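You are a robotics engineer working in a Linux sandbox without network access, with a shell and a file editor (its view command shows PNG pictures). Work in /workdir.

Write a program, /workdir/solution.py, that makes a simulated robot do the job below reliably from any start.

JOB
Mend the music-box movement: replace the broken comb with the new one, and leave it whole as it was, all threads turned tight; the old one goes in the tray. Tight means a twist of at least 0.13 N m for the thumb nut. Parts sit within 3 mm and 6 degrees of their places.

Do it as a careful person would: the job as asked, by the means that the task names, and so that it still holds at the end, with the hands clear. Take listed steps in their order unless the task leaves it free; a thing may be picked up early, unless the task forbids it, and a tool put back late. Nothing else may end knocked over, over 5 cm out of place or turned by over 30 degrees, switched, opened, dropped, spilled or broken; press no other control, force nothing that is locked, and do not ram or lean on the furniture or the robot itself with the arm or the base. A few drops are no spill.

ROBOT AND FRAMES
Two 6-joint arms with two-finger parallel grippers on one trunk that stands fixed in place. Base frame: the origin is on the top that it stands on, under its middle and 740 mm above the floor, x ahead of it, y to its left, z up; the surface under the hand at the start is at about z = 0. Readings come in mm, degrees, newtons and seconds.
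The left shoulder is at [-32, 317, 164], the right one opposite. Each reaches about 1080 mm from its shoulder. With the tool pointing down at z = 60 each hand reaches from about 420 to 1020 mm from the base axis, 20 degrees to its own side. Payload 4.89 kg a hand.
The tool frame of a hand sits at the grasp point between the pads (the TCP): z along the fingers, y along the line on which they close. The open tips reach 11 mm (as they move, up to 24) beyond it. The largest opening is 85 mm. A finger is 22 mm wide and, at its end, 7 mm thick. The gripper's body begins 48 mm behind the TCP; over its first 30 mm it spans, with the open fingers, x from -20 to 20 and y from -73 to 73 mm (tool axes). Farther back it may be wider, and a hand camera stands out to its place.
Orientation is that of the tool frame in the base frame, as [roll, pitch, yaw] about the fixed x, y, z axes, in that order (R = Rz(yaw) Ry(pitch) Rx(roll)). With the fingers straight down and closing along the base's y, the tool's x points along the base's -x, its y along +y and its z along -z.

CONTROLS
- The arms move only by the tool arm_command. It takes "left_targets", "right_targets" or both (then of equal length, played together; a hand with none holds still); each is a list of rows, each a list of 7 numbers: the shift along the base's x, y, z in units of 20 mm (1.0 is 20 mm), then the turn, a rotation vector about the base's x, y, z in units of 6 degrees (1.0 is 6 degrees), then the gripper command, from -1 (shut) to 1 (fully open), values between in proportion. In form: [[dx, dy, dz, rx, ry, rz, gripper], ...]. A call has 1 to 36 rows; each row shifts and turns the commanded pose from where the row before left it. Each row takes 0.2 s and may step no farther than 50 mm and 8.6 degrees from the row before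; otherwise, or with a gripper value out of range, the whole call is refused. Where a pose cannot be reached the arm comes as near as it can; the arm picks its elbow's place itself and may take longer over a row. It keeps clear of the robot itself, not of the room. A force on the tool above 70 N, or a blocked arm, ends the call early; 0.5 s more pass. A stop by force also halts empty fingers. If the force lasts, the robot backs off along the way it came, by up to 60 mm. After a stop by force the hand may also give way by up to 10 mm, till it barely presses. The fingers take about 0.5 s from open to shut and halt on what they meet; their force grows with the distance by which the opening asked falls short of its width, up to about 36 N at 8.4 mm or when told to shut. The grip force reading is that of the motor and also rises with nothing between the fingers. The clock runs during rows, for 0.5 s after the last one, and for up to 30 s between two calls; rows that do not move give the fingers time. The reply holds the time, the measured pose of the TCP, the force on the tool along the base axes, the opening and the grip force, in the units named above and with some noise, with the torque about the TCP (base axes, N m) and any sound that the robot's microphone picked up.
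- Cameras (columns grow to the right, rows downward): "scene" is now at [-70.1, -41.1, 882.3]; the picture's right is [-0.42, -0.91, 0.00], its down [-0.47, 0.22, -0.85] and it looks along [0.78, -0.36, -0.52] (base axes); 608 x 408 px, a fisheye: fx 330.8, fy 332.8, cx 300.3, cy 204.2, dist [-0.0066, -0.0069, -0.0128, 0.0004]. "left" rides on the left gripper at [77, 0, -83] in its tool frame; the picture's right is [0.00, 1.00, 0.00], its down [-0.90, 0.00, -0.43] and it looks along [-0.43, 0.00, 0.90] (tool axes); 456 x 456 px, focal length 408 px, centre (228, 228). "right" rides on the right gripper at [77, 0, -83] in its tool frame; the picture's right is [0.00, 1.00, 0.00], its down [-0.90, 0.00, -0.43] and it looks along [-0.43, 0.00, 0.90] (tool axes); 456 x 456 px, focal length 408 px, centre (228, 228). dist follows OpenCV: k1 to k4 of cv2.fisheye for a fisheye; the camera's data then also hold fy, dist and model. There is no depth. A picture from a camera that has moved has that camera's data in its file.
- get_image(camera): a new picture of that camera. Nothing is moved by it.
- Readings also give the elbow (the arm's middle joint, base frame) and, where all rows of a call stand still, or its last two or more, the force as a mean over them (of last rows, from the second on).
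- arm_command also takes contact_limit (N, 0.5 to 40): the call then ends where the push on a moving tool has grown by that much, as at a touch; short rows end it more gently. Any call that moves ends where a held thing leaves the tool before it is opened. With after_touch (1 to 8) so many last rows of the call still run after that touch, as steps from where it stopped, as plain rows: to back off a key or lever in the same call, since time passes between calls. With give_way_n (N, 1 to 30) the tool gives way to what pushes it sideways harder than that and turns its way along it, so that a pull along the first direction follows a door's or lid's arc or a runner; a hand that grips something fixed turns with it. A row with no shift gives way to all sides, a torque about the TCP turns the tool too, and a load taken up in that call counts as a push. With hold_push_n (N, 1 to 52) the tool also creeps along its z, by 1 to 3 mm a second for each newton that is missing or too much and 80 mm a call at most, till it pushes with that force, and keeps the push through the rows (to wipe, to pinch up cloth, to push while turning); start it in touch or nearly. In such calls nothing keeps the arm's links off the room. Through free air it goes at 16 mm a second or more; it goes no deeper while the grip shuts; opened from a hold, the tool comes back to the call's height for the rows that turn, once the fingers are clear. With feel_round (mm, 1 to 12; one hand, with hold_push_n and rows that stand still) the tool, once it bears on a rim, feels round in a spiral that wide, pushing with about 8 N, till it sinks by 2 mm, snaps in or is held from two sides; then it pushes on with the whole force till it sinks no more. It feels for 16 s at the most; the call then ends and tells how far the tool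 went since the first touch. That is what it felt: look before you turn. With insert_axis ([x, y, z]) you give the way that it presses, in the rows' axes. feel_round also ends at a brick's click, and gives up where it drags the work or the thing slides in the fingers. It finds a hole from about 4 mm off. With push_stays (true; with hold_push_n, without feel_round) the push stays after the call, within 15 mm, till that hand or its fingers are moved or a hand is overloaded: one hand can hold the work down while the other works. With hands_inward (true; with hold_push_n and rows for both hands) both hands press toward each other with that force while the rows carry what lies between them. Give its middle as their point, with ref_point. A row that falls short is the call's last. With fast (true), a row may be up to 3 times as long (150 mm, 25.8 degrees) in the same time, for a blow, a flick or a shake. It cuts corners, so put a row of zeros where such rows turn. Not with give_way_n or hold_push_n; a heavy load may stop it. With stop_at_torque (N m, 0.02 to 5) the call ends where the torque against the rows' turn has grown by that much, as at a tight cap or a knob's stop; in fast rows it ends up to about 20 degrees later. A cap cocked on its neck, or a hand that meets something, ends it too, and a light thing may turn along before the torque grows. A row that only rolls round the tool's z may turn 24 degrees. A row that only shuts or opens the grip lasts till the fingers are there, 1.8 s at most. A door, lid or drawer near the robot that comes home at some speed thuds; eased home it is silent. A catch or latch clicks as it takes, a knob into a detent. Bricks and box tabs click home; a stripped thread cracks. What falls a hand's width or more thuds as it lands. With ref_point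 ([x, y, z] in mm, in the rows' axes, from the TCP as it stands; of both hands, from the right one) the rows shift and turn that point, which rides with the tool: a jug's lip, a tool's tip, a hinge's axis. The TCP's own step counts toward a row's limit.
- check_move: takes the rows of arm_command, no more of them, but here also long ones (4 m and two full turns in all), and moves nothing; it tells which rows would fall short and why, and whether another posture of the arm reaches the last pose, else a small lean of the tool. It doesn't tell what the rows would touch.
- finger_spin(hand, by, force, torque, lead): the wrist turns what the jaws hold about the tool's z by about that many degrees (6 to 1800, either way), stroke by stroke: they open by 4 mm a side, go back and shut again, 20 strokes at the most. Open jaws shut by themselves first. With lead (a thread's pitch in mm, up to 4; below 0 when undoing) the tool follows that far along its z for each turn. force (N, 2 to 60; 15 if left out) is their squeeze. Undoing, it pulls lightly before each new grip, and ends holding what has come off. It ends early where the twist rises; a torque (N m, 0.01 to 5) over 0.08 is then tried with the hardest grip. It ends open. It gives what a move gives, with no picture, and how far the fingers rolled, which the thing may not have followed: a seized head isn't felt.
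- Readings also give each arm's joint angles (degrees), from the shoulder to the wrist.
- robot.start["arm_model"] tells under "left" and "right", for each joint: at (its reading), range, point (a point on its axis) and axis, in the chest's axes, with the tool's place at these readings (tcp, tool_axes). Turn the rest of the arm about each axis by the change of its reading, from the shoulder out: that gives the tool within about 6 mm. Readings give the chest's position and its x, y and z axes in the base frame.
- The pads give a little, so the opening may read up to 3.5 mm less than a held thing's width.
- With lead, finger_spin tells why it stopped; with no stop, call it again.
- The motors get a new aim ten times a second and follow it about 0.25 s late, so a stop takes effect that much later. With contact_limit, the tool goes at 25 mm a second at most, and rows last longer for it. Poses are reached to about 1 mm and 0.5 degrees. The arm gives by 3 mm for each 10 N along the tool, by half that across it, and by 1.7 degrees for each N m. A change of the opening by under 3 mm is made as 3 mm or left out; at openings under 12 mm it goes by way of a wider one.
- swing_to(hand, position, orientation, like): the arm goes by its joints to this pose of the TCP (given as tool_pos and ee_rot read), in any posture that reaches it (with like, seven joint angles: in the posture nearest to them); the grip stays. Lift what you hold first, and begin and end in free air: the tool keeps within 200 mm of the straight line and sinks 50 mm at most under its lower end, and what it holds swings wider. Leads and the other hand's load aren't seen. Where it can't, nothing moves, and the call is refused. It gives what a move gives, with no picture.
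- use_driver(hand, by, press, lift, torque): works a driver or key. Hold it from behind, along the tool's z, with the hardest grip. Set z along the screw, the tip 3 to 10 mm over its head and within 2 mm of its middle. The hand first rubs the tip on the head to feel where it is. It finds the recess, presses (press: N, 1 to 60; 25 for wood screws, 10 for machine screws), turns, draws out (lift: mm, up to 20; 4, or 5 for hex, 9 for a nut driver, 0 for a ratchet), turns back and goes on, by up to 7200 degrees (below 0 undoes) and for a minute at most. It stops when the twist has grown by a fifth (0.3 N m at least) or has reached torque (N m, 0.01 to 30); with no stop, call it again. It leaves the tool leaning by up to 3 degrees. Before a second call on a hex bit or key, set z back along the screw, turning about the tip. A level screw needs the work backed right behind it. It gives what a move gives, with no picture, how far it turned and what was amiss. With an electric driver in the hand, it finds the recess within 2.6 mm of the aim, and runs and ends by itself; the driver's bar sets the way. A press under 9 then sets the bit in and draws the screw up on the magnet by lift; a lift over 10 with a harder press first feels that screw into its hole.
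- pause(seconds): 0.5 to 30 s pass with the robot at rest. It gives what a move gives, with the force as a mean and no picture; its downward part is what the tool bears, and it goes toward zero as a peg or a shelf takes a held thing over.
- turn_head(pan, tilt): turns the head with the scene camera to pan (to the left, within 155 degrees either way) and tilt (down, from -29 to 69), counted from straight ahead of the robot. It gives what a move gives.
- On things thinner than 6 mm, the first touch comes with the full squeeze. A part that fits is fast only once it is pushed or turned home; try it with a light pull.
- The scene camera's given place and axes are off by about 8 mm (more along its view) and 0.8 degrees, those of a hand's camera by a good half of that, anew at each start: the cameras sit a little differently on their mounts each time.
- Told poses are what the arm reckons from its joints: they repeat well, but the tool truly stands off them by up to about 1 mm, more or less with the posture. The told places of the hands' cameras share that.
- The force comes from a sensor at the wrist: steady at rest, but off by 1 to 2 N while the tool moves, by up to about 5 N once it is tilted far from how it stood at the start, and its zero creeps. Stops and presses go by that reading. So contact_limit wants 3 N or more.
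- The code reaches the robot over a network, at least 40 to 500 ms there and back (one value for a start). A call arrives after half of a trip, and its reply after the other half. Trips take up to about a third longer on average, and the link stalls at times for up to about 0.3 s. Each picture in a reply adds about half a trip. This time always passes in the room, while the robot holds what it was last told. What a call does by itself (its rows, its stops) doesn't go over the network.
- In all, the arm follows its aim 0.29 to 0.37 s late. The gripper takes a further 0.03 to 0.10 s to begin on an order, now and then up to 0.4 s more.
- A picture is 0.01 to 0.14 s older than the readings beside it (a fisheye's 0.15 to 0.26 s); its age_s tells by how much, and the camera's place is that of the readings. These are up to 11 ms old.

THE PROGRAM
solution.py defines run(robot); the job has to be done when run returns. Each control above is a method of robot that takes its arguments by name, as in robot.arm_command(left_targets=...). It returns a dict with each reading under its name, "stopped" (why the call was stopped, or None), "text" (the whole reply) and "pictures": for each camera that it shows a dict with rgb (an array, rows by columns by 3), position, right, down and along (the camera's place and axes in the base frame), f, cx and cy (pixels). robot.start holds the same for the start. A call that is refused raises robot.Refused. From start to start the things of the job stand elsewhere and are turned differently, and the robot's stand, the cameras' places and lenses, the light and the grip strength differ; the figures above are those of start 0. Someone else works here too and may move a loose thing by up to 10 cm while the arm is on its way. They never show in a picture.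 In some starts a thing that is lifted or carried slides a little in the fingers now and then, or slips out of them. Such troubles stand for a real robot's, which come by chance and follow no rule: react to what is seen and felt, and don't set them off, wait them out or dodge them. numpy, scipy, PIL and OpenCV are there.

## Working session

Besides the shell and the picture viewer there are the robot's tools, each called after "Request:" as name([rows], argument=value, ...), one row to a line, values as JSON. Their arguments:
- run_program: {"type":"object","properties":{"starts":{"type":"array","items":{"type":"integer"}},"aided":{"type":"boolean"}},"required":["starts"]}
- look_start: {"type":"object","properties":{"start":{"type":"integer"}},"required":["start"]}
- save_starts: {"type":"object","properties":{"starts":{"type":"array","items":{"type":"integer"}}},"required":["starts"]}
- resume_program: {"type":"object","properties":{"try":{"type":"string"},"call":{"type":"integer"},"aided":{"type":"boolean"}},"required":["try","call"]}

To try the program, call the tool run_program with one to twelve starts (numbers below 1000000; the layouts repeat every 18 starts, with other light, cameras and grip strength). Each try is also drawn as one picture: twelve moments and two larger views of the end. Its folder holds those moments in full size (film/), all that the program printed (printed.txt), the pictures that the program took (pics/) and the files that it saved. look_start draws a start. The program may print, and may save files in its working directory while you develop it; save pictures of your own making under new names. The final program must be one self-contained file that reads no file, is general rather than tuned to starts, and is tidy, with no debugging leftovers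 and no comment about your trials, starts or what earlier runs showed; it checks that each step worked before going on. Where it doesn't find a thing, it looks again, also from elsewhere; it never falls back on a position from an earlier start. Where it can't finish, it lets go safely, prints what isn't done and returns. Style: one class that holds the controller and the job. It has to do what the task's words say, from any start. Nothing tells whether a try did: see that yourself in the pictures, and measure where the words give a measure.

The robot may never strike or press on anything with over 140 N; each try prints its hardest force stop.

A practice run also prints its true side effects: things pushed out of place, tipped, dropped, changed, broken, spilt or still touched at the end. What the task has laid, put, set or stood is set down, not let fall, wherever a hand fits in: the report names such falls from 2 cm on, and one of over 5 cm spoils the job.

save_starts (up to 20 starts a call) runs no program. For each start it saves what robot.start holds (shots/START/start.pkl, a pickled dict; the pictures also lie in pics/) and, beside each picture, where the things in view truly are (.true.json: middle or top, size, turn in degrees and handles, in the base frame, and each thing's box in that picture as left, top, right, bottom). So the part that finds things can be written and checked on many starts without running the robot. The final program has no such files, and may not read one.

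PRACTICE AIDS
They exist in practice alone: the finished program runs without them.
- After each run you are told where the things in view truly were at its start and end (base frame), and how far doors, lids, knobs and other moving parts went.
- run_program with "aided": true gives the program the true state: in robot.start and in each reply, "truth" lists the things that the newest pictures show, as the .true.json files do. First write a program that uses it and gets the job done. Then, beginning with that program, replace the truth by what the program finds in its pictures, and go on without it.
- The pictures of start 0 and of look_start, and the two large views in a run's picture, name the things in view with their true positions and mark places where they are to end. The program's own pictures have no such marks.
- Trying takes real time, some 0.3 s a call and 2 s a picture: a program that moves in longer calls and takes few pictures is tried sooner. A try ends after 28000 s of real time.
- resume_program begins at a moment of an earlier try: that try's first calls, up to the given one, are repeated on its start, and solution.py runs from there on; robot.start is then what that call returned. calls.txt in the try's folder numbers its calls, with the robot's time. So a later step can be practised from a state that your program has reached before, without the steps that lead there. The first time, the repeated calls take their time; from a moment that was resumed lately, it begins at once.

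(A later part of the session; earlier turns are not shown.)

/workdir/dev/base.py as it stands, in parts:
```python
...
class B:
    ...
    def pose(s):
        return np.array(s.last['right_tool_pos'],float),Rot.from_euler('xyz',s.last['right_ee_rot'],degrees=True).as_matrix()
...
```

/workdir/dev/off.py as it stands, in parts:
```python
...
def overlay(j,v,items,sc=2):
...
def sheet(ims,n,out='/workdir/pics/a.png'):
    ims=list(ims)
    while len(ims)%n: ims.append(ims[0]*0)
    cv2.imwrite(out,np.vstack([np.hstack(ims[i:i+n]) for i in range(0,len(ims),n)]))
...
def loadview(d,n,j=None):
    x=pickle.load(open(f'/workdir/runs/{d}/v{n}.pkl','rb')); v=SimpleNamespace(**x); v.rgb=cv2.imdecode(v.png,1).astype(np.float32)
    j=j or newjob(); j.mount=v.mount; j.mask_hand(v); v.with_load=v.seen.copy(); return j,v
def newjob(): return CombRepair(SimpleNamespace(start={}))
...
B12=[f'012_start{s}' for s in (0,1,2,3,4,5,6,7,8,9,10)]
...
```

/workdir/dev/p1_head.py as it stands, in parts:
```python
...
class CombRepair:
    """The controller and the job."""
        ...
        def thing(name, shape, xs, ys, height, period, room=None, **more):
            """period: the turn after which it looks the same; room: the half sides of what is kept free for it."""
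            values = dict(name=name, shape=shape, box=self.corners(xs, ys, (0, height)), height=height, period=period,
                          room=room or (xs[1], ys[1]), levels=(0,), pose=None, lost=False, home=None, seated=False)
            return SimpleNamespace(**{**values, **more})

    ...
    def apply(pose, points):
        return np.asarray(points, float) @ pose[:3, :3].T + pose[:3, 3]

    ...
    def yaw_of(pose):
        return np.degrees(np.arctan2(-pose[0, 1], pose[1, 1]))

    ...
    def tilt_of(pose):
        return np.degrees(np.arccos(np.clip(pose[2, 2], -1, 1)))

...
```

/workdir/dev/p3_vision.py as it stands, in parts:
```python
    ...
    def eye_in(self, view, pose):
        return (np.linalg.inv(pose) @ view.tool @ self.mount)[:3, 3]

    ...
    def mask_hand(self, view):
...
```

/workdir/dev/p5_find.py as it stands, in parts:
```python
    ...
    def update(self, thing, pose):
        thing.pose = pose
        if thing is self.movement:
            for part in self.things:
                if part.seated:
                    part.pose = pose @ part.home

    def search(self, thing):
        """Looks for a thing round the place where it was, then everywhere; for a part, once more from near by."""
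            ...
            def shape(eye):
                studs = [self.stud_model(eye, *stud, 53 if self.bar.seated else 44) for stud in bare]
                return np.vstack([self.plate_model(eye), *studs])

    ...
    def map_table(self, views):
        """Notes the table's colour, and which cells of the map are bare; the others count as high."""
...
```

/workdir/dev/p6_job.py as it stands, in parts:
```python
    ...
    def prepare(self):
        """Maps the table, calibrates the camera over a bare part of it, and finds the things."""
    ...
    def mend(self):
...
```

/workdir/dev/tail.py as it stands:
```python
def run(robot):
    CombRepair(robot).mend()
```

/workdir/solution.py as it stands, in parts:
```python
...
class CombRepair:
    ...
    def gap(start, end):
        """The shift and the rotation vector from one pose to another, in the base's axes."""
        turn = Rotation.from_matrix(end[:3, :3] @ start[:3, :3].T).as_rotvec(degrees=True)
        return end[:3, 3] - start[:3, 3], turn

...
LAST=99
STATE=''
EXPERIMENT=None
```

```bash
cd /workdir/dev && cat p6*.py
```

```text
    # ---------------------------------------------------------------- handling

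    def grasp_pose(self, thing):
        """The tool pose for taking a thing."""
        tilt = self.tilt_of(thing.pose)
        if thing.period or thing.seated:
            if tilt > 40:
                raise RuntimeError(f"the {thing.name} lies so that it cannot be taken")
            tools = [thing.pose @ thing.grasp @ self.frame(yaw=turn) for turn in (0, 180)]
            if thing.period == 180:
                tools.sort(key=lambda tool: abs(self.yaw_of(tool) - 5))
            return tools[0] if thing.seated and abs(self.wrist_turn(tools[0])) < 163 else self.roomiest(tools, thing)
        if tilt < 30:
            turns = np.array([0, 30, -30, 60, -60, 90, -90]) - self.yaw_of(thing.pose)
            return self.roomiest([thing.pose @ self.frame(yaw=turn) @ thing.grasp for turn in turns], thing)
        head = self.apply(thing.pose, (0, 0, 11))
        toward = np.degrees(np.arctan2(thing.pose[1, 2], thing.pose[0, 2])) if tilt < 150 else 180
        return self.roomiest([self.downward(*head, toward + 180, -np.clip(tilt - 55, 0, 25)) @ self.frame(3, 0, -20.5),
                              self.downward(*head, toward) @ self.frame(z=-19)], thing)

    def approach(self, thing):
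        """Brings the open fingers round a thing."""
        self.rise()
        self.jaws = thing.jaws
        host = self.movement if thing.seated else thing
        self.find(host, lambda: self.grasp_pose(thing))
        target = self.grasp_pose(thing)
        top = self.apply(np.linalg.inv(target) @ thing.pose, thing.box)[:, 2].min()
        entry = self.tip_reach(thing.jaws) - top + 2.5
        self.lower(self.backed(target, entry + 8))
        view = self.look()
        if not self.refine(view, host):
            raise RuntimeError(f"the {host.name} is not where it was")
        if thing.seated:
            pose, quality = self.fit([view], thing.shape, thing.pose, (1, 1, 0, 0, 0, thing.period > 0))
            if quality > self.SURE and self.at_home(thing, pose):
                thing.pose = pose
        target = self.grasp_pose(thing)
        self.lower(self.backed(target, entry))
        if thing.jaws - thing.width < 4:
            self.settle(self.backed(target, entry))
        if self.feel(target) > (2 if thing.seated else 3.5):
            raise RuntimeError(f"the fingers do not get round the {thing.name}")

    def spin(self, nut, **options):
        """Turns a nut for one call. Gives why that stopped."""
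        self.reading = self.robot.finger_spin(hand="right", force=30, **options)
        self.jaws = min(self.opening, self.OPEN)
        nut.turned += self.reading["fingers rolled"]
        why = self.reading["stopped"] or ""
        if "nothing" in why:
            nut.seated, nut.lost = False, True
            raise RuntimeError("the thumb nut is not between the fingers")
        return why

    def unscrew(self, nut):
        if not any("come off" in self.spin(nut, by=-1800, lead=-self.PITCH) for _ in range(7)):
            raise RuntimeError("the thumb nut does not come off")
        self.take_hold(nut, np.linalg.inv(nut.grasp))

    def take_hold(self, thing, hold):
        """Checks that the shut fingers hold the thing, notes how, and lifts it."""
        if not thing.width - 3.5 < self.opening < thing.width + 2:
            thing.lost = not thing.seated
            self.set_jaws(thing.jaws)
            raise RuntimeError(f"the fingers missed the {thing.name}")
        self.held, self.jaws, thing.hold = thing, 0.0, hold
        thing.hold, thing.seated = self.measure_hold(self.look())[0], False
        self.glide(self.nudged(self.tool, [0, 0, thing.entry + 4, 0, 0, 0]), 3)

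    def pick(self, thing):
        if self.held is thing:
            return
        self.approach(thing)
        if thing.seated and thing.period == 0:
            self.unscrew(thing)
        else:
            self.set_jaws(0.0)
            self.take_hold(thing, np.linalg.inv(self.tool) @ thing.pose)

    def release(self):
        thing, self.held = self.held, None
        thing.pose = self.tool @ thing.hold
        self.set_jaws(thing.jaws)

    def lose_hold(self):
        thing = self.held
        thing.lost = True
        self.release()
        raise RuntimeError(f"the {thing.name} slipped out of the fingers")

    def withdraw(self):
        self.glide(self.backed(self.tool, 25), 4)

    def carry_pose(self, pose):
        """The tool pose that brings the load to a pose, or to one that looks the same and suits the wrist better."""
        turns = {0: range(0, 360, 10), 180: (0, 180), 360: (0,)}[self.held.period]
        tools = [pose @ self.frame(yaw=turn) @ np.linalg.inv(self.held.hold) for turn in turns]
        wanted = self.yaw_of(pose) + 90 * (self.held.period == 0 and pose[2, 3] > 40)
        return min(tools, key=lambda tool: abs(self.yaw_of(tool) - wanted))

    def touch_down(self, tool, level):
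        """Lowers the load in this attitude of the tool until it rests. Gives how far over level that was."""
        lowest = self.apply(tool @ self.held.hold, self.held.box)[:, 2].min()
        z = tool[2, 3] + level - lowest
        self.travel(self.at_height(tool, max(self.clear_height, z + 40)))
        if self.glide(self.at_height(tool, z + 12), 5, contact_limit=4):
            self.feel(self.at_height(tool, z - 8))
        return self.tool[2, 3] - z

    def park(self):
        """Sets the load down where it lay, or else on a free spot of the table."""
        thing, last = self.held, np.inf
        spot = thing.pose if self.lies_free(thing) else self.free_spot(thing, thing.room)
        for _ in range(4):
            early = self.touch_down(self.carry_pose(spot), spot[2, 3])
            # A load that has slid down touches early, but by as much at any spot.
            if early < 7 or abs(early - last) < 1.5:
                self.release()
                thing.pose = self.frame(*thing.pose[:2, 3], spot[2, 3], self.yaw_of(thing.pose))
                self.withdraw()
                if not self.refine(self.look(), thing, (12, 7, 4, 3)):
                    raise RuntimeError(f"the {thing.name} does not stand where it was put")
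                return
            self.heights[self.footprint(spot, thing.room)] |= 1
            spot, last = self.free_spot(thing, thing.room), early
        raise RuntimeError(f"the {thing.name} cannot be set down")

    def stand_up(self, nut):
        """Pitches the held nut toward upright and sets it down; if its head points the wrong way, turns it first."""
        spot = self.free_spot(nut, (80, 45))
        if nut.hold[0, 2] > -0.3:
            tool = spot @ self.downward(x=-35, lean=55)
        else:
            tool = self.downward(*spot[:3, 3], -140)
        self.touch_down(tool, self.table_z)
        self.release()
        nut.lost = True
        self.withdraw()

    def insert(self, thing):
        """Brings the load over its place on the movement and lowers it onto its guides."""
        def seat():
            return self.carry_pose(self.movement.pose @ thing.home)

        def sinks_in():
            left = self.feel(self.at_height(self.tool, target[2, 3] - 3)) - 3
            return thing.rests[0] < left < thing.rests[1]

        self.find(self.movement, seat)
        self.lower(self.backed(seat(), thing.entry + 26))
        view = self.look()
        hold, quality = self.measure_hold(view)
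        if quality < 0.4 or np.linalg.norm(self.gap(thing.hold, hold)[0]) > 0.4 + thing.slack / 6:
            self.park()
            raise RuntimeError(f"the {thing.name} has slid in the fingers")
        thing.hold = hold
        if not self.refine(view, self.movement, (4, 3)):
            raise RuntimeError("the movement is not where it was")
        target = seat()
        self.lower(self.backed(target, thing.entry + 4))
        self.settle(self.backed(target, thing.entry + 4))
        if not sinks_in():
            self.play([], rest=2, hold_push_n=6, feel_round=3)
            if not sinks_in():
                self.park()
                raise RuntimeError(f"the {thing.name} does not go into its place")

    # ---------------------------------------------------------------- the job's steps

    def prepare(self):
        """Maps the table, calibrates the camera over a bare part of it, and finds the things."""
        self.move(self.at_height(self.tool, max(self.tool[2, 3], 340)))
        self.move(self.downward(450, -420, 340))
        views = self.survey(self.survey_poses(-400))
        self.map_table(views)
        x, y = self.free_spot(self.cover, self.cover.room)[:2, 3]
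        self.travel(self.downward(x - 15, y, 45))
        self.lower(self.downward(x - 15, y, 45))
        fingers = []
        for opening in (30, 60, self.OPEN):
            self.set_jaws(opening)
            fingers.append(self.snap())
        if self.fit_mount(fingers) < 0.7:
            raise RuntimeError("the camera cannot be calibrated")
        for view in views:
            self.mask_hand(view)
        self.map_table(views)
        for thing in (self.movement, self.new_comb, self.tray):
            if not self.match(views, thing):
                self.search(thing)
            fringe = self.footprint(thing.pose, np.add(thing.room, 30))
            self.heights[fringe] = np.minimum(self.heights[fringe], 1)

    def take_off(self, thing):
        if thing.lost:
            self.search(thing)
        if self.held or not self.lies_free(thing):
            self.pick(thing)
            if thing.hold[2, 2] > -0.85:
                self.stand_up(thing)
                self.search(thing)
            else:
                self.park()

    def tray_pose(self):
        """The tool pose that holds the comb lengthwise over the tray's middle."""
        tools = [self.tray.pose @ self.frame(yaw=turn) @ self.frame(0, -11.5, 4) @ np.linalg.inv(self.held.hold)
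                 for turn in (0, 180)]
        tool = min(tools, key=lambda tool: abs(self.yaw_of(tool) - 60))
        leaning = self.reaching(tool[:3, 3], self.yaw_of(tool))
        leaning[:2, 3] += 15 * leaning[:2, 2]
        leaning[2, 3] += self.table_z + 4 - self.apply(leaning @ self.held.hold, self.held.box)[:, 2].min()
        return leaning

    def discard(self, comb):
        if comb.lost and self.tray_is_filled():
            return
        self.pick(comb)
        self.find(self.tray, self.tray_pose)
        target = self.tray_pose()
        self.lower(self.backed(target, 30))
        if self.feel(self.backed(target, -4)) > 20:
            raise RuntimeError("the old comb does not go into the tray")
        self.release()
        self.withdraw()
        comb.lost = not self.tray_is_filled()
        if comb.lost:
            raise RuntimeError("the old comb is not in the tray")

    def put_on(self, thing):
        if thing.lost:
            self.search(thing)
        if thing.seated:
            return
        self.pick(thing)
        self.insert(thing)
        self.release()
        self.withdraw()
        thing.seated = True
        view = self.look()
        self.refine(view, self.movement)
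        pose, quality = self.fit([view], thing.shape, self.movement.pose @ thing.home, (2, 2, 0, 0, 0, 2))
        if quality < self.SURE or not self.at_home(thing, pose):
            thing.seated, thing.lost = False, True
            raise RuntimeError(f"the {thing.name} does not sit in its place")

    def screw_on(self, nut):
        if nut.seated:
            self.approach(nut)
        else:
            self.pick(nut)
            if nut.hold[2, 2] > -0.85:
                self.stand_up(nut)
                raise RuntimeError("the thumb nut had fallen over")
            self.insert(nut)
            self.held, nut.seated, nut.turned = None, True, 0
        tight = any("torque" in self.spin(nut, by=1800, lead=self.PITCH, torque=self.TWIST) for _ in range(5))
        if not tight or nut.turned < 1400:
            nut.pose = self.movement.pose @ nut.home
            self.unscrew(nut)
            self.park()
            raise RuntimeError("the thumb nut does not run down its thread")
        self.set_jaws(nut.jaws)
        self.withdraw()

    def steps(self):
        return [("finding the parts", self.prepare),
                ("taking the cover off", self.take_off, self.cover),
                *(("undoing a thumb nut", self.take_off, nut) for nut in self.nuts),
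                ("taking the clamp bar off", self.take_off, self.bar),
                ("laying the old comb in the tray", self.discard, self.old_comb),
                ("fitting the new comb", self.put_on, self.new_comb),
                ("fitting the clamp bar", self.put_on, self.bar),
                *(("tightening a thumb nut", self.screw_on, nut) for nut in self.nuts),
                ("putting the cover back", self.put_on, self.cover)]

    def attempt(self, step, *things):
        for _ in range(8):
            try:
                step(*things)
                return True
            except (RuntimeError, self.robot.Refused) as trouble:
                print(f"Trying again: {trouble}.")
        return False

    def mend(self):
        steps = self.steps()
        while steps and self.attempt(*steps[0][1:]):
            steps.pop(0)
        self.attempt(lambda: self.held and self.park())
        self.attempt(self.rise)
        print("Not done: " + "; ".join(step[0] for step in steps) if steps else "The movement is mended.")
```

```bash
cd /workdir/dev && cat mk.py devtail.py off.py lg.sh ov.py t11.py
```

```text
"""mk.py final | dev [last=N] [state=file] [ex=file]"""
import sys,glob,base64
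a=dict(x.split('=') for x in sys.argv[2:])
src=''.join(open(f).read() for f in sorted(glob.glob('/workdir/dev/p[0-9]_*.py')))
if sys.argv[1]=='final': src+=open('/workdir/dev/tail.py').read()
else:
    st=base64.b64encode(open(a['state'],'rb').read()).decode() if 'state' in a else ''
    src+=open('/workdir/dev/devtail.py').read()+f"\nLAST={a.get('last',99)}\nSTATE={st!r}\nEXPERIMENT=None\n"+(open(a['ex']).read() if 'ex' in a else '')
open('/workdir/solution.py','w').write(src); compile(src,'s','exec')
import pickle, time, base64, traceback
np.set_printoptions(suppress=True, linewidth=200, precision=2)
class Spy:
    def __init__(s, robot, job):
        s._r, s._j, s.n = robot, job, 0
        s.start, s.Refused = robot.start, robot.Refused
    def __getattr__(s, name):
        def call(**kw):
            r = getattr(s._r, name)(**kw); s.n += 1
            j = s._j[0]
            if r.get('truth'): j.truth = r['truth']
            if name != 'get_image' and 'right_tool_pos' in r:
                extra = {k: v for k, v in kw.items() if k not in ('right_targets', 'hand')}
                j.note(f"  #{s.n} {name[:6]} t{r['clock']} {r['right_tool_pos']} {r['right_ee_rot']} F{r['right_wrist_force']} T{r['right_ft_torque']} o{r['right_opening']} g{r['right_grasp_force']} {extra or ''} {'STOP '+r['stopped'] if r['stopped'] else ''}")
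                more = [l for l in r['text'].split('\n') if l and not l.startswith(('left', 'right_', 'chest', 'head', 'clock', 'truth'))]
                if more and (name != 'arm_command' or any('sound' in l or 'heard' in l for l in more)): j.note('     ' + ' | '.join(more)[:500])
            return r
        return call
def xyzy(T): return np.r_[T[:3, 3], CombRepair.yaw_of(T)]
class Dev(CombRepair):
    def __init__(s, robot):
        box = [s]; s.logf = open('log.txt', 'w'); s.nview = 0; s.fits = []; s.truth = None; s.nstep = 0
        super().__init__(Spy(robot, box))
    def note(s, t): s.logf.write(t + '\n'); s.logf.flush()
    def snap(s):
        v = super().snap(); s.nview += 1; v.n = s.nview
        pickle.dump({**{k: x for k, x in vars(v).items() if k not in ('rgb', 'seen')}, 'png': cv2.imencode('.png', v.rgb.astype(np.uint8))[1], 'mount': s.mount, 'truth': s.truth, 'held': s.held and (s.held.name, s.held.hold)}, open(f'v{v.n}.pkl', 'wb'))
        s.note(f'  view {v.n} at {xyzy(v.tool)}')
        return v
    def seek(s, view, shape, guess, radius, turn, *a, **k):
        r = super().seek(view, shape, guess, radius, turn, *a, **k)
        s.note(f'    seek v{view.n} {shape.__name__} r{radius:.0f} -> {xyzy(r[0])} score {r[1]:.2f}'); return r
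    def fit(s, view, shape, guess, spread, *a, **k):
        p, q = super().fit(view, shape, guess, spread, *a, **k)
        s.note(f'    fit v{view.n} {shape.__name__} -> {xyzy(p)} q {q:.2f} moved {xyzy(np.linalg.inv(guess) @ p)}')
        s.fits.append((view.n, shape(s.eye_in(view, p)), p, np.packbits(view.seen), s.mount)); return p, q
    def measure_hold(s, view):
        h, q = super().measure_hold(view); s.note(f'    hold {h[:3, 3]} was {s.held.hold[:3, 3]} turn {s.gap(s.held.hold, h)[1]}'); return h, q
    def fit_mount(s, views):
        r = super().fit_mount(views); s.note(f'  mount {r}'); return r
    def feel(s, *a, **k):
        r = super().feel(*a, **k); s.note(f'    feel left {r:.2f}'); return r
    def release(s):
        s.note('  (release)'); v = s.look(); s.measure_hold(v); super().release()
    def after(s, t):
        s.note('  (after)'); s.rise(); v = s.look(); s.fit(v, t.shape, t.pose, (2, 2, 0, 0, 0, 2 * (t.period > 0)))
    def put_on(s, t): super().put_on(t); s.after(t)
    def discard(s, t): super().discard(t); s.after(t)
    def screw_on(s, t): super().screw_on(t); t.pose = s.movement.pose @ t.home; s.after(t)
    def free_spot(s, thing):
        r = super().free_spot(thing); s.note(f'  spot {thing.name} {xyzy(r)}'); return r
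    def state(s):
        idx = [i for i, t in enumerate(s.things) if t is s.held]
        return dict(things=[{k: v for k, v in vars(t).items() if k in ('pose', 'level', 'seated', 'hold')} for t in s.things], mount=s.mount, table_z=s.table_z, table=None if s.table is None else np.packbits(s.table), jaws=s.jaws, held=idx, step=s.nstep, call=s.robot.n)
    def restore(s, st):
        for t, d in zip(s.things, st['things']): vars(t).update(d)
        s.mount, s.jaws, s.nstep = st['mount'], st['jaws'], st['step']; s.robot.n = st['call']; s.table_z = st.get('table_z', 0.)
        shape = (len(s.map_y), len(s.map_x)); s.table = np.unpackbits(st['table'])[:shape[0] * shape[1]].reshape(shape)
        s.held = s.things[st['held'][0]] if st['held'] else None
    def steps(s):
        def wrap(i, name, f):
            def g(*a):
                s.nstep = i; s.note(f'STEP {i} {name} call {s.robot.n}')
                pickle.dump(s.state(), open(f'state{i}_{s.robot.n}.pkl', 'wb'))
                try: return f(*a)
                except Exception as e: s.note(f'TROUBLE {e!r}'); raise
            return g
        return [(st[0], wrap(i, st[0], st[1]), *st[2:]) for i, st in enumerate(super().steps())][s.nstep:LAST]
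def run(robot):
    j = Dev(robot)
    if STATE: j.restore(pickle.loads(base64.b64decode(STATE)))
    try: EXPERIMENT(j) if EXPERIMENT else j.mend()
    finally: pickle.dump((j.fits, j.state()), open('fits.pkl', 'wb'))
import sys,pickle,glob,time; sys.path.insert(0,'/workdir/dev')
src=''.join(open(f).read() for f in sorted(glob.glob('/workdir/dev/p[0-9]_*.py')))
exec(src)
np.set_printoptions(suppress=True,linewidth=200,precision=2)
def blankjob():
    j=CombRepair.__new__(CombRepair)
    a=np.radians(25.5); M=np.eye(4); M[:3,:3]=np.array([[0,1,0],[-np.cos(a),0,-np.sin(a)],[-np.sin(a),0,np.cos(a)]]).T; M[:3,3]=77,0,-83
    j.nominal_mount=j.mount=M; return j
def oldview(j,f):
    p,r=pickle.load(open(f,'rb')); tool=np.eye(4)
    tool[:3,:3]=Rotation.from_matrix(np.array([p[k] for k in ("right","down","along")]).T).as_matrix()@j.nominal_mount[:3,:3].T
    tool[:3,3]=r['right_tool_pos'] if 'right_tool_pos' in r else p['position']-tool[:3,:3]@[77,0,-83]-[1.81,-.59,-.14]
    v=SimpleNamespace(rgb=p['rgb'].astype(np.float32),f=p['f'],tool=tool,centre=np.array([227.5,227.5]),opening=r.get('right_opening',85.1),truth=r.get('truth'))
    j.mask_hand(v); return v
def overlay(j,v,items,sc=2):
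    im=cv2.resize(v.rgb[:,:,::-1].astype(np.uint8),None,fx=sc,fy=sc,interpolation=cv2.INTER_CUBIC)
    for c in cv2.findContours(cv2.resize(v.seen,None,fx=sc,fy=sc),cv2.RETR_LIST,cv2.CHAIN_APPROX_SIMPLE)[0]: cv2.polylines(im,[c],True,(255,120,0))
    for shape,pose in items:
        m=shape(j.eye_in(v,pose)); px=j.project(v,j.apply(pose,m[:,:3])); pl,n,ok,seen=j.edges(v,m,pose,2)
        ok=ok&(np.linalg.norm(pl-px,axis=1)<1.3)
        for (a,b),k,s in zip(px,ok,seen):
            if s: cv2.circle(im,(int(((a+.5)*sc-.5)*16),int(((b+.5)*sc-.5)*16)),12,(0,255,0) if k else (0,0,255),-1,cv2.LINE_AA,4)
    return im
def sheet(ims,n,out='/workdir/pics/a.png'):
    ims=list(ims)
    while len(ims)%n: ims.append(ims[0]*0)
    cv2.imwrite(out,np.vstack([np.hstack(ims[i:i+n]) for i in range(0,len(ims),n)]))
def xyzy(j,T): return np.r_[T[:3,3],j.yaw_of(T)]
def parfit(cases,make,p0,reaches=(6,4,2,2),free=None,prior=20):
    """cases: (job,view,pose); make(job,p)->shape; free: list of pose dofs fitted per case"""
    p=np.array(p0,float); free=list(free or []); n=len(p); x=np.r_[p,np.zeros(len(free)*len(cases))]
    def P(x,i):
        c=np.zeros(6); c[free]=x[n+i*len(free):n+(i+1)*len(free)]; return cases[i][0].nudged(cases[i][2],c)
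    def M(x,i):
        j,v,T=cases[i]; return make(j,x[:n])(j.eye_in(v,T))
    for r in reaches:
        E=[j.edges(v,M(x,i),P(x,i),r) for i,(j,v,T) in enumerate(cases)]
        def res(x):
            return np.concatenate([(((j.project(v,j.apply(P(x,i),M(x,i)[:,:3]))-E[i][0])*E[i][1]).sum(1))[E[i][2]] for i,(j,v,T) in enumerate(cases)]+[(x[:n]-p)/prior,x[n:]/prior])
        x=least_squares(res,x,loss='cauchy',f_scale=.5).x
    r=res(x); print('params',x[:n],'inliers',(abs(r)<1).mean().round(2),'found',sum(e[2].sum() for e in E),'/',sum(e[3].sum() for e in E),'med',np.median(abs(r)).round(2))
    return x[:n],[P(x,i) for i in range(len(cases))]
def fixedseg(j,a,b,out,col,n,w=1):
    a,b=np.array(a,float),np.array(b,float); return j.segment(a,b,out,col,w,step=np.linalg.norm(b-a)/(n-1.5))
def rect(j,hx,hy,z,col,inset=8,n=30,eye=None,foot=0):
    o=[]
    for s in(-1,1):
        l=foot if eye is not None and s*eye[0]>70 else z
        o.append(fixedseg(j,(s*hx,-hy+inset,l),(s*hx,hy-inset,l),(s,0,0),col,n))
        l=foot if eye is not None and s*eye[1]>50 else z
        o.append(fixedseg(j,(-hx+inset,s*hy,l),(hx-inset,s*hy,l),(0,s,0),col,n))
    return np.vstack(o)
def loadview(d,n,j=None):
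    x=pickle.load(open(f'/workdir/runs/{d}/v{n}.pkl','rb')); v=SimpleNamespace(**x); v.rgb=cv2.imdecode(v.png,1).astype(np.float32)
    j=j or newjob(); j.mount=v.mount; j.mask_hand(v); v.with_load=v.seen.copy(); return j,v
def newjob(): return CombRepair(SimpleNamespace(start={}))
def fitsheet(d,ns,cols=3,sc=1.4,crop=None):
    fits,_=pickle.load(open(f'/workdir/runs/{d}/fits.pkl','rb')); ims=[]
    for n in ns:
        j,v=loadview(d,n); F=[f for f in fits if f[0]==n]
        if F: j.mount=F[-1][4]; v.seen=np.max([np.unpackbits(f[3]).reshape(456,456) for f in F],0)
        im=overlay(j,v,[((lambda e,m=f[1]:m),f[2]) for f in F],sc)
        if crop: im=im[int(crop[1]*sc):int(crop[3]*sc),int(crop[0]*sc):int(crop[2]*sc)].copy()
        cv2.putText(im,f'{d} v{n}',(5,15),0,.5,(255,255,255)); ims.append(im)
    return ims
def refit(d,n,name,spread=None,k=0,size=330,half=None):
    import re
    fits,_=pickle.load(open(f'/workdir/runs/{d}/fits.pkl','rb')); names=re.findall(r'fit v(\d+) (\w+) ->',open(f'/workdir/runs/{d}/log.txt').read())
    F=[F for (m,nm),F in zip(names,fits) if int(m)==n and nm==name][k]
    j,v=loadview(d,n); j.mount=F[4]; v.seen=np.unpackbits(F[3]).reshape(456,456)
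    j.bar.seated=j.old_comb.seated=j.new_comb.seated=bool(30<F[2][2,3]<50)
    shape=j.plate_model if name in('shape','movement_model') else getattr(j,name)
    p,q=j.fit([v],shape,F[2],spread or (5,5,0,0,0,5*(name!='nut_model')))
    return crop(j,v,shape,p,f'{d[4:]} v{n} q{q:.2f}',size)
def crop(j,v,shape,p,label,size=330):
    px=np.clip(j.project(v,j.apply(p,shape(j.eye_in(v,p))[:,:3])),0,455); c=(px.min(0)+px.max(0))/2; h=(px.max(0)-px.min(0)).max()/2+10
    sc=size/2/h; im=overlay(j,v,[(shape,p)],sc); im=cv2.getRectSubPix(im,(size,size),tuple(float(x) for x in (c+.5)*sc))
    cv2.putText(im,label,(3,14),0,.45,(255,255,255)); return im
def allfits(runs,name,cond=lambda j,v,T:True):
    import re; out=[]
    for d in runs:
        fits,_=pickle.load(open(f'/workdir/runs/{d}/fits.pkl','rb')); names=re.findall(r'fit v(\d+) (\w+) ->',open(f'/workdir/runs/{d}/log.txt').read())
        for (n,nm),F in zip(names,fits):
            if nm!=name or int(n)<7: continue
            j,v=loadview(d,int(n)); j.mount=F[4]; v.seen=np.unpackbits(F[3]).reshape(456,456); v.label=f'{d[4:]} v{n}'
            if cond(j,v,F[2]): out.append((j,v,F[2]))
    return out
B12=[f'012_start{s}' for s in (0,1,2,3,4,5,6,7,8,9,10)]
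def near_truth(name,dy=0,tol=4):
    def c(j,v,T):
        p=j.apply(T,[0,dy,0]); return any(t['name']==name and np.hypot(*(p[:2]-t['centre'][:2]))<tol and abs(t['foot_top_z'][0]-p[2])<4.5 and t['tilt']<5 for t in v.truth)
    return c
#!/bin/bash
# lg.sh run [from-regex] [lines]
sed -n "/${2:-STEP}/,\$p" /workdir/runs/$1/log.txt | sed -E 's/ +/ /g; s/\[ /[/g; s/, /,/g; s/ T\[[^]]*\]//; s/arm_co //; s/_model//; s/.contact_limit.: /cl/; s/stopped in row ([0-9]+) \(right hand\): the force on the tool changed.*/touch r\1/; s/ t[0-9.]+ \[/ [/; s/\{.force[^}]*\}//' | grep -v '^ view\|^ seek' | head -${3:-80} | cut -c1-${4:-190}
from off import *
# ov.py cols scale run:views ...
ims=[]
for a in sys.argv[3:]:
    d,ns=a.split(':'); ims+=fitsheet(d,[int(n) for n in ns.split(',')],sc=float(sys.argv[2]))
sheet(ims,int(sys.argv[1]))
from off import *
import re
# refit every logged fit with the new models; tabulate quality by kind
R={}
for s in (0,1,2,3,4,5,6,7,8,9,10):
    d=f'012_start{s}'; fits,_=pickle.load(open(f'../runs/{d}/fits.pkl','rb')); L=open(f'../runs/{d}/log.txt').read()
    names=re.findall(r'fit v(\d+) (\w+) ->',L); assert len(names)==len(fits)
    for (n,name),F in zip(names,fits):
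        n=int(n)
        if n<7: continue
        j,v=loadview(d,n); j.mount=F[4]; v.seen=np.unpackbits(F[3]).reshape(456,456)
        tn={'movement_model':'music box movement','shape':'music box movement','nut_model':'thumb nut','bar_model':'clamp bar','cover_model':'dust cover','comb_model':'new comb','old_comb_model':'broken comb','tray_model':'tray'}[name]
        T=[t for t in v.truth if t['name']==tn]
        c=j.apply(F[2],[0,11.5*('comb' in tn),0])
        ok=[t for t in T if np.hypot(*(c[:2]-t['centre'][:2]))<4 and abs(t['foot_top_z'][0]-c[2])<4.5]
        j.bar.seated=j.old_comb.seated=j.new_comb.seated=bool(30<F[2][2,3]<50)
        shape=j.plate_model if 'movement' in tn else getattr(j,name)
        G=F[2]
        if ok and name in('movement_model','shape'): G=j.frame(*ok[0]['centre'][:2],G[2,3],ok[0]['yaw'])
        p,q=j.fit([v],shape,G,(5,5,1*(name=='movement_model'),0,0,5*(name!='nut_model')),(10,6,4,3) if name=='movement_model' else (6,4,3))
        held=bool(v.held and v.held[0].split()[-1]==tn.split()[-1])
        dist=np.linalg.norm((v.tool@j.mount)[:3,3]-p[:3,3])
        key=(name,'held' if held else ('on' if p[2,3]>20 else 'loose'),'near' if dist<175 else 'far',bool(ok))
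        R.setdefault(key,[]).append((q,s,n))
for k in sorted(R):
    r=sorted(R[k]); q=np.array([x[0] for x in r]); print(k,len(r),np.percentile(q,[10,50]),[f'{a:.2f}@{b}:{c}' for a,b,c in (r[:4] if k[3] else r[-3:])])
```

```bash
cd /workdir && grep -h -m3 -A1 'finger' runs/012_start2/log.txt | cut -c1-600; grep -n "rolled" dev/old1/*.py dev/ex*.py; grep -rn "rolled" runs/00*/printed.txt | head -5 | cut -c1-400; ls runs; nproc
```

```text
  #41 finger t160.8 [418.0, -508.5, 82.0] [-180.0, -0.9, -65.4] F[0.0, 0.0, -0.1] T[0.0, -0.01, -0.01] o33.6 g0.1 {'force': 30, 'by': -1800, 'lead': -0.8} 
     fingers rolled: -1000.0 | strokes: 7
  #42 finger t222.8 [416.8, -507.6, 83.3] [-179.5, -0.7, -65.3] F[0.1, 0.2, -0.1] T[-0.03, 0.0, -0.01] o32.8 g0.1 {'force': 30, 'by': -1800, 'lead': -0.8} 
     fingers rolled: -720.0 | strokes: 5
runs/005_start1/printed.txt:4:    ['fingers rolled: -720.0', 'strokes: 6']
runs/005_start1/printed.txt:7:    ['fingers rolled: -810.0', 'strokes: 6']
runs/005_start1/printed.txt:10:    ['fingers rolled: -720.0', 'strokes: 5', 'stopped: it has come off its thread and is still held']
runs/005_start1/printed.txt:17:    ['fingers rolled: -720.0', 'strokes: 6']
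runs/005_start1/printed.txt:20:    ['fingers rolled: -810.0', 'strokes: 6']
002_start1
003_start1
004_start1
005_start1
006_start0
006_start1
006_start11
006_start13
006_start16
006_start3
006_start4
006_start7
006_start8
007_start0
008_start0
009_start0
009_start1
009_start15
009_start16
009_start3
009_start7
010_start1
011_start1
012_start0
012_start1
012_start10
012_start14
012_start2
012_start3
012_start4
012_start5
012_start6
012_start7
012_start8
012_start9
2
```

```bash
cd /workdir/dev && cat old1/p6_job.py | sed -n 1,120p
```

```text
    # ---------------------------------------------------------------- handling

    def grasp_pose(self, thing):
        """The tool pose for taking a thing; of two that close alike, the one that suits the wrist."""
        if thing.period == 0 and not thing.seated:
            return self.frame(*thing.pose[:3, 3]) @ thing.grasp
        tool = thing.pose @ thing.grasp
        turned = tool @ self.frame(yaw=180)
        if thing.period == 180 and not -85 < self.yaw_of(tool) < 95 or abs(self.wrist_turn(tool)) > 163:
            return turned
        return tool

    def approach(self, thing):
        """Brings the open fingers round a thing."""
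        self.rise()
        self.jaws = thing.jaws
        host = self.movement if thing.seated else thing
        self.find(host, lambda: self.grasp_pose(thing))
        entry = thing.height - thing.grasp[2, 3] + self.tip_reach(thing.jaws) + 2.5
        self.lower(self.backed(self.grasp_pose(thing), entry + 8))
        view = self.look()
        self.refine(view, host)
        if thing.seated:
            pose, quality = self.fit(view, thing.shape, thing.pose, (1, 1, 0, 0, 0, thing.period > 0))
            if quality > 0.6:
                thing.pose = pose
        target = self.grasp_pose(thing)
        self.lower(self.backed(target, entry))
        if thing.jaws - thing.width < 4:
            self.settle(self.backed(target, entry))
        if self.feel(target) > 2:
            raise RuntimeError(f"the fingers do not get round the {thing.name}")

    def take_hold(self, thing, hold):
        """Checks that the shut fingers hold the thing, notes how, and lifts it."""
        if not thing.width - 3.5 < self.opening < thing.width + 2:
            self.set_jaws(thing.jaws)
            raise RuntimeError(f"the fingers missed the {thing.name}")
        lift = thing.entry + 4 if thing.seated else 4
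        self.held, self.jaws, thing.hold, thing.seated = thing, 0.0, hold, False
        thing.hold = self.measure_hold(self.look())[0]
        self.glide(self.backed(self.tool, lift), 3)

    def pick(self, thing):
        if self.held is not thing:
            self.approach(thing)
            self.set_jaws(0.0)
            self.take_hold(thing, np.linalg.inv(self.tool) @ thing.pose)

    def lose_hold(self):
        thing, self.held = self.held, None
        self.jaws = thing.jaws
        pose = self.tool @ thing.hold
        thing.level, thing.pose = 0.0, self.frame(*pose[:2, 3], 0, self.yaw_of(pose))
        raise RuntimeError(f"the {thing.name} slipped out of the fingers")

    def release(self):
        thing, self.held = self.held, None
        pose = self.tool @ thing.hold
        thing.level, thing.pose = 0.0, self.frame(*pose[:2, 3], self.table_z, self.yaw_of(pose))
        self.set_jaws(thing.jaws)

    def carry_pose(self, pose):
        """The tool pose that brings the load to a pose, or to one that looks the same and suits the wrist better."""
        turns = {0: range(0, 360, 10), 180: (0, 180), 360: (0,)}[self.held.period]
        tools = [pose @ self.frame(yaw=turn) @ np.linalg.inv(self.held.hold) for turn in turns]
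        wanted = self.yaw_of(pose) + 90 * (self.held.period == 0 and pose[2, 3] > 40)
        return min(tools, key=lambda tool: abs(self.yaw_of(tool) - wanted))

    def park(self):
        """Sets the load down on a free spot of the table."""
        thing = self.held
        for _ in range(4):
            spot = self.free_spot(thing)
            target = self.carry_pose(spot)
            self.travel(target)
            if self.glide(self.backed(target, 10), 5, contact_limit=4) and self.feel(self.backed(target, -8)) < 14:
                self.release()
                self.glide(self.backed(self.tool, 20), 4)
                return
            self.draw(self.table, spot, thing.room, (self.map_x[0], self.map_y[0]), 0)
        raise RuntimeError(f"the {thing.name} cannot be set down")

    def insert(self, thing, depth):
        """Brings the load over its place on the movement and lowers it by more than depth onto studs or plate."""
        def seat():
            return self.carry_pose(self.movement.pose @ thing.home)

        self.find(self.movement, seat)
        self.lower(self.backed(seat(), thing.entry + 26))
        view = self.look()
        hold, quality = self.measure_hold(view)
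        shift, turn = self.gap(thing.hold, hold)
        if quality < 0.5 or np.linalg.norm(shift) > 0.6 or np.linalg.norm(turn) > 0.6:
            self.park()
            raise RuntimeError(f"the {thing.name} has slid in the fingers")
        thing.hold = hold
        self.refine(view, self.movement)
        self.lower(self.backed(seat(), thing.entry + 3))
        for x, y in ((0, 0), (0.8, 0), (-0.8, 0), (0, 0.8), (0, -0.8), (1.6, 0), (-1.6, 0)):
            target = seat() @ self.frame(x, y)
            self.settle(self.backed(target, thing.entry + 3))
            if self.feel(self.backed(target, -3)) - 3 < thing.entry - depth:
                return
            self.glide(self.backed(target, thing.entry + 3), 3)
        self.park()
        raise RuntimeError(f"the {thing.name} does not go into its place")

    def spin(self, **options):
        self.reading = self.robot.finger_spin(hand="right", force=30, **options)
        self.jaws = min(self.opening, self.OPEN)
        return self.reading["stopped"] or ""

    # ---------------------------------------------------------------- the job's steps

    def prepare(self):
        """Maps the table, calibrates the camera over a bare part of it, and finds the things."""
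        self.move(self.at_height(self.tool, max(self.tool[2, 3], 340)))
        self.move(self.downward(450, -420, 340))
        views = self.survey()
```

```bash
cd /workdir/dev && cat > devtail.py <<'EOF'
import pickle, time, base64, traceback, re
np.set_printoptions(suppress=True, linewidth=200, precision=2)
class Spy:
    def __init__(s, robot, job):
        s._r, s._j, s.n = robot, job, 0
        s.start, s.Refused = robot.start, robot.Refused
    def __getattr__(s, name):
        def call(**kw):
            j = s._j[0]
            try: r = getattr(s._r, name)(**kw)
            except s.Refused as e: s.n += 1; j.note(f'  #{s.n} {name} REFUSED {e}'); raise
            s.n += 1
            if r.get('truth'): j.truth = r['truth']
            if name == 'finger_spin' and 'fingers rolled' not in r:
                j.note(f'NOKEY {list(r)}'); r['fingers rolled'] = float(re.search(r'fingers rolled: (\S+)', r['text'])[1])
            if name != 'get_image' and 'right_tool_pos' in r:
                extra = {k: v for k, v in kw.items() if k not in ('right_targets', 'hand')}
                j.note(f"  #{s.n} {name[:6]} t{r['clock']} {r['right_tool_pos']} {r['right_ee_rot']} F{r['right_wrist_force']} T{r['right_ft_torque']} o{r['right_opening']} g{r['right_grasp_force']} {extra or ''} {'STOP '+r['stopped'] if r['stopped'] else ''}")
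                more = [l for l in r['text'].split('\n') if l and not l.startswith(('left', 'right_', 'chest', 'head', 'clock', 'truth', 'stopped'))]
                if more and (name != 'arm_command' or 'hold_push_n' in kw or any('sound' in l or 'heard' in l for l in more)): j.note('     ' + ' | '.join(more)[:500])
            return r
        return call
def xyzy(T): return np.r_[T[:3, 3], CombRepair.yaw_of(T)]
KEEP = ('pose', 'lost', 'seated', 'hold', 'turned')
class Dev(CombRepair):
    def __init__(s, robot):
        box = [s]; s.logf = open('log.txt', 'w'); s.nview = 0; s.fits = []; s.truth = None; s.nstep = 0; s.quiet = 0
        super().__init__(Spy(robot, box))
    def note(s, t): s.logf.write(t + '\n'); s.logf.flush()
    def snap(s):
        v = super().snap(); s.nview += 1; v.n = s.nview
        pickle.dump({**{k: x for k, x in vars(v).items() if k not in ('rgb', 'seen')}, 'png': cv2.imencode('.png', v.rgb.astype(np.uint8))[1], 'mount': s.mount, 'truth': s.truth, 'held': s.held and (s.held.name, s.held.hold), 'state': s.state(False)}, open(f'v{v.n}.pkl', 'wb'))
        s.note(f'  view {v.n} at {xyzy(v.tool)}')
        return v
    def record(s, views, shape, p):
        for view in views: s.fits.append((view.n, shape(s.eye_in(view, p)), p, np.packbits(view.seen), s.mount, shape.__name__))
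    def fit(s, views, shape, guess, spread, *a, **k):
        p, q = super().fit(views, shape, guess, spread, *a, **k)
        if not s.quiet:
            s.note(f'    fit v{views[0].n} {shape.__name__} -> {xyzy(p)} q {q:.2f} moved {xyzy(np.linalg.inv(guess) @ p)}'); s.record(views, shape, p)
        else: s.best = max(s.best, q)
        return p, q
    def match(s, views, thing):
        s.quiet, s.best, t = 1, 0, time.process_time()
        try: r = super().match(views, thing)
        finally: s.quiet = 0
        s.note(f'    match {[v.n for v in views]} {thing.name} {r} best {s.best:.2f} ({time.process_time() - t:.0f}s)' + (f' {xyzy(thing.pose)} tilt {s.tilt_of(thing.pose):.0f}' if r else ''))
        if r: s.record(views, thing.shape, thing.pose)
        return r
    def measure_hold(s, view):
        h, q = super().measure_hold(view); s.note(f'    hold {h[:3, 3]} was {s.held.hold[:3, 3]} turn {s.gap(s.held.hold, h)[1]}'); return h, q
    def fit_mount(s, views):
        r = super().fit_mount(views); s.note(f'  mount {r:.2f}'); return r
    def feel(s, *a, **k):
        r = super().feel(*a, **k); s.note(f'    feel left {r:.2f}'); return r
    def tray_is_filled(s):
        r = super().tray_is_filled(); s.note(f'    tray filled {r}'); return r
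    def free_spot(s, thing, room):
        r = super().free_spot(thing, room); s.note(f'  spot {thing.name} {xyzy(r)}'); return r
    def state(s, full=True):
        idx = [i for i, t in enumerate(s.things) if t is s.held]
        return dict(things=[{k: v for k, v in vars(t).items() if k in KEEP} for t in s.things], mount=s.mount, table_levels=list(s.table_levels), wood=s.wood,
                    heights=cv2.imencode('.png', s.heights)[1] if full and s.heights is not None else None, jaws=s.jaws, held=idx, step=s.nstep, call=s.robot.n)
    def restore(s, st):
        for t, d in zip(s.things, st['things']): vars(t).update(d)
        s.mount, s.jaws, s.nstep, s.robot.n, s.table_levels, s.wood = (st[k] for k in ('mount', 'jaws', 'step', 'call', 'table_levels', 'wood'))
        s.heights = cv2.imdecode(st['heights'], 0); s.held = s.things[st['held'][0]] if st['held'] else None
    def steps(s):
        def wrap(i, name, f):
            def g(*a):
                s.nstep = i; s.note(f'STEP {i} {name} call {s.robot.n}')
                pickle.dump(s.state(), open(f'state{i}_{s.robot.n}.pkl', 'wb'))
                try: return f(*a)
                except Exception as e: s.note(f'TROUBLE {e!r}'); raise
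            return g
        return [(st[0], wrap(i, st[0], st[1]), *st[2:]) for i, st in enumerate(super().steps())][s.nstep:LAST]
def run(robot):
    j = Dev(robot)
    if STATE: j.restore(pickle.loads(base64.b64decode(STATE)))
    try: EXPERIMENT(j) if EXPERIMENT else j.mend()
    finally: pickle.dump((j.fits, j.state()), open('fits.pkl', 'wb'))
EOF
cat > t14.py <<'EOF'
from off import *
# prepare() offline on the saved survey views
for d in B12+['012_start14']:
    j=newjob(); V=[loadview(d,n,j)[1] for n in range(1,7)]
    t=time.time(); q=j.fit_mount(V[3:]); 
    try: old=loadview(d,7)[1].mount
    except: old=j.mount
    s=f'{d} mount {q:.2f} d{np.abs(j.gap(old,j.mount)).max(1)}'
    views=V[:3]
    for v in views: j.mask_hand(v)
    j.map_table(views)
    T={t['name']:t for v in V for t in (v.truth or [])}
    f0=j.fit
    for th,nm,dy in ((j.movement,'music box movement',0),(j.new_comb,'new comb',11.5),(j.tray,'tray',0)):
        Q=[]
        def fit(*a,**k):
            r=f0(*a,**k); Q.append(r); return r
        j.fit=fit
        ok=j.match(views,th)
        tr=T.get(nm); 
        E=[(np.hypot(*(j.apply(p,[0,dy,0])[:2]-tr['centre'][:2])),abs((j.yaw_of(p)-tr['yaw']+th.period/2)%th.period-th.period/2),q) for p,q in Q] if tr else [(99,99,q) for p,q in Q]
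        good=[e for e in E if e[0]<8 and e[1]<8]; bad=[e for e in E if not(e[0]<8 and e[1]<8)]
        s+=f' | {th.name} {ok} n{len(good)} good {max([e[2] for e in good],default=0):.2f} bad {max([e[2] for e in bad],default=0):.2f}'+(f' z{th.pose[2,3]:.0f}' if ok else '')
    print(s,f'{time.time()-t:.0f}s',flush=True)
EOF
python3 mk.py dev && python3 t14.py
```

```text
012_start0 mount 1.00 d[0. 0.] | movement True n3 good 0.88 bad 0.00 z0 | new comb True n4 good 1.00 bad 0.18 z12 | tray True n2 good 0.66 bad 0.24 z0 37s
012_start1 mount 1.00 d[0. 0.] | movement True n2 good 0.95 bad 0.05 z0 | new comb True n4 good 0.99 bad 0.27 z12 | tray True n2 good 0.67 bad 0.10 z0 37s
012_start2 mount 1.00 d[0. 0.] | movement True n2 good 0.84 bad 0.19 z0 | new comb True n4 good 1.00 bad 0.15 z12 | tray True n2 good 0.99 bad 0.25 z0 37s
012_start3 mount 1.00 d[0.01 0.  ] | movement True n2 good 0.80 bad 0.11 z0 | new comb True n4 good 1.00 bad 0.41 z12 | tray True n1 good 0.70 bad 0.25 z0 37s
012_start4 mount 0.98 d[0. 0.] | movement True n3 good 0.81 bad 0.00 z0 | new comb True n4 good 1.00 bad 0.20 z12 | tray True n2 good 0.99 bad 0.38 z0 33s
012_start5 mount 1.00 d[0. 0.] | movement True n2 good 0.84 bad 0.24 z0 | new comb True n4 good 0.94 bad 0.32 z12 | tray True n0 good 0.00 bad 0.99 z0 36s
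012_start6 mount 1.00 d[0. 0.] | movement True n2 good 0.67 bad 0.17 z0 | new comb True n4 good 0.95 bad 0.22 z12 | tray True n0 good 0.00 bad 0.99 z0 33s
012_start7 mount 0.99 d[0. 0.] | movement True n3 good 0.96 bad 0.00 z0 | new comb True n4 good 1.00 bad 0.36 z12 | tray True n2 good 0.66 bad 0.18 z0 36s
012_start8 mount 1.00 d[0. 0.] | movement True n2 good 0.76 bad 0.11 z0 | new comb True n2 good 0.98 bad 0.35 z12 | tray True n2 good 0.98 bad 0.24 z0 31s
012_start9 mount 0.99 d[0. 0.] | movement True n3 good 0.86 bad 0.00 z0 | new comb True n4 good 0.99 bad 0.13 z12 | tray True n2 good 0.66 bad 0.15 z0 36s
012_start10 mount 1.00 d[0. 0.] | movement True n2 good 0.78 bad 0.21 z0 | new comb True n4 good 1.00 bad 0.17 z12 | tray True n2 good 0.85 bad 0.18 z0 37s
012_start14 mount 1.00 d[0. 0.] | movement True n2 good 0.79 bad 0.25 z0 | new comb True n4 good 1.00 bad 0.45 z12 | tray True n0 good 0.00 bad 0.99 z0 33s
```

```bash
cd /workdir/dev && cat > t15.py <<'EOF'
from off import *
ims=[]
for d in ['012_start0','012_start5','012_start14','012_start9']:
    j=newjob(); V=[loadview(d,n,j)[1] for n in range(1,7)]
    j.fit_mount(V[3:]); views=V[:3]
    for v in views: j.mask_hand(v)
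    j.map_table(views); j.match(views,j.tray); print(d,xyzy(j,j.tray.pose),[ (t['centre'],t['yaw']) for v in V for t in (v.truth or []) if t['name']=='tray'][:1])
    ims+=[overlay(j,v,[(j.tray.shape,j.tray.pose)],1) for v in views[1:]]
sheet(ims,4)
EOF
python3 t15.py; grep -i -h "tray" ../runs/012_start5/printed.txt ../runs/012_start14/printed.txt | head
```

```text
012_start0 [ 925.67 -326.58    0.     -0.28] [([925.0, -325.0, 11.0], 0.0)]
012_start5 [ 976.48 -275.39    0.     -0.22] []
012_start14 [1026.48 -222.39    0.      0.6 ] []
012_start9 [ 874.84 -374.08    0.     -0.1 ] [([875.0, -375.0, 11.0], 0.0)]
Trying again: the tray is not to be seen.
Trying again: the tray is not to be seen.
Trying again: the tray is not to be seen.
Trying again: the tray is not to be seen.
Trying again: the tray is not to be seen.
Not done: finding the parts; taking the cover off; undoing a thumb nut; undoing a thumb nut; taking the clamp bar off; laying the old comb in the tray; fitting the new comb; fitting the clamp bar; tightening a thumb nut; tightening a thumb nut; putting the cover back
```

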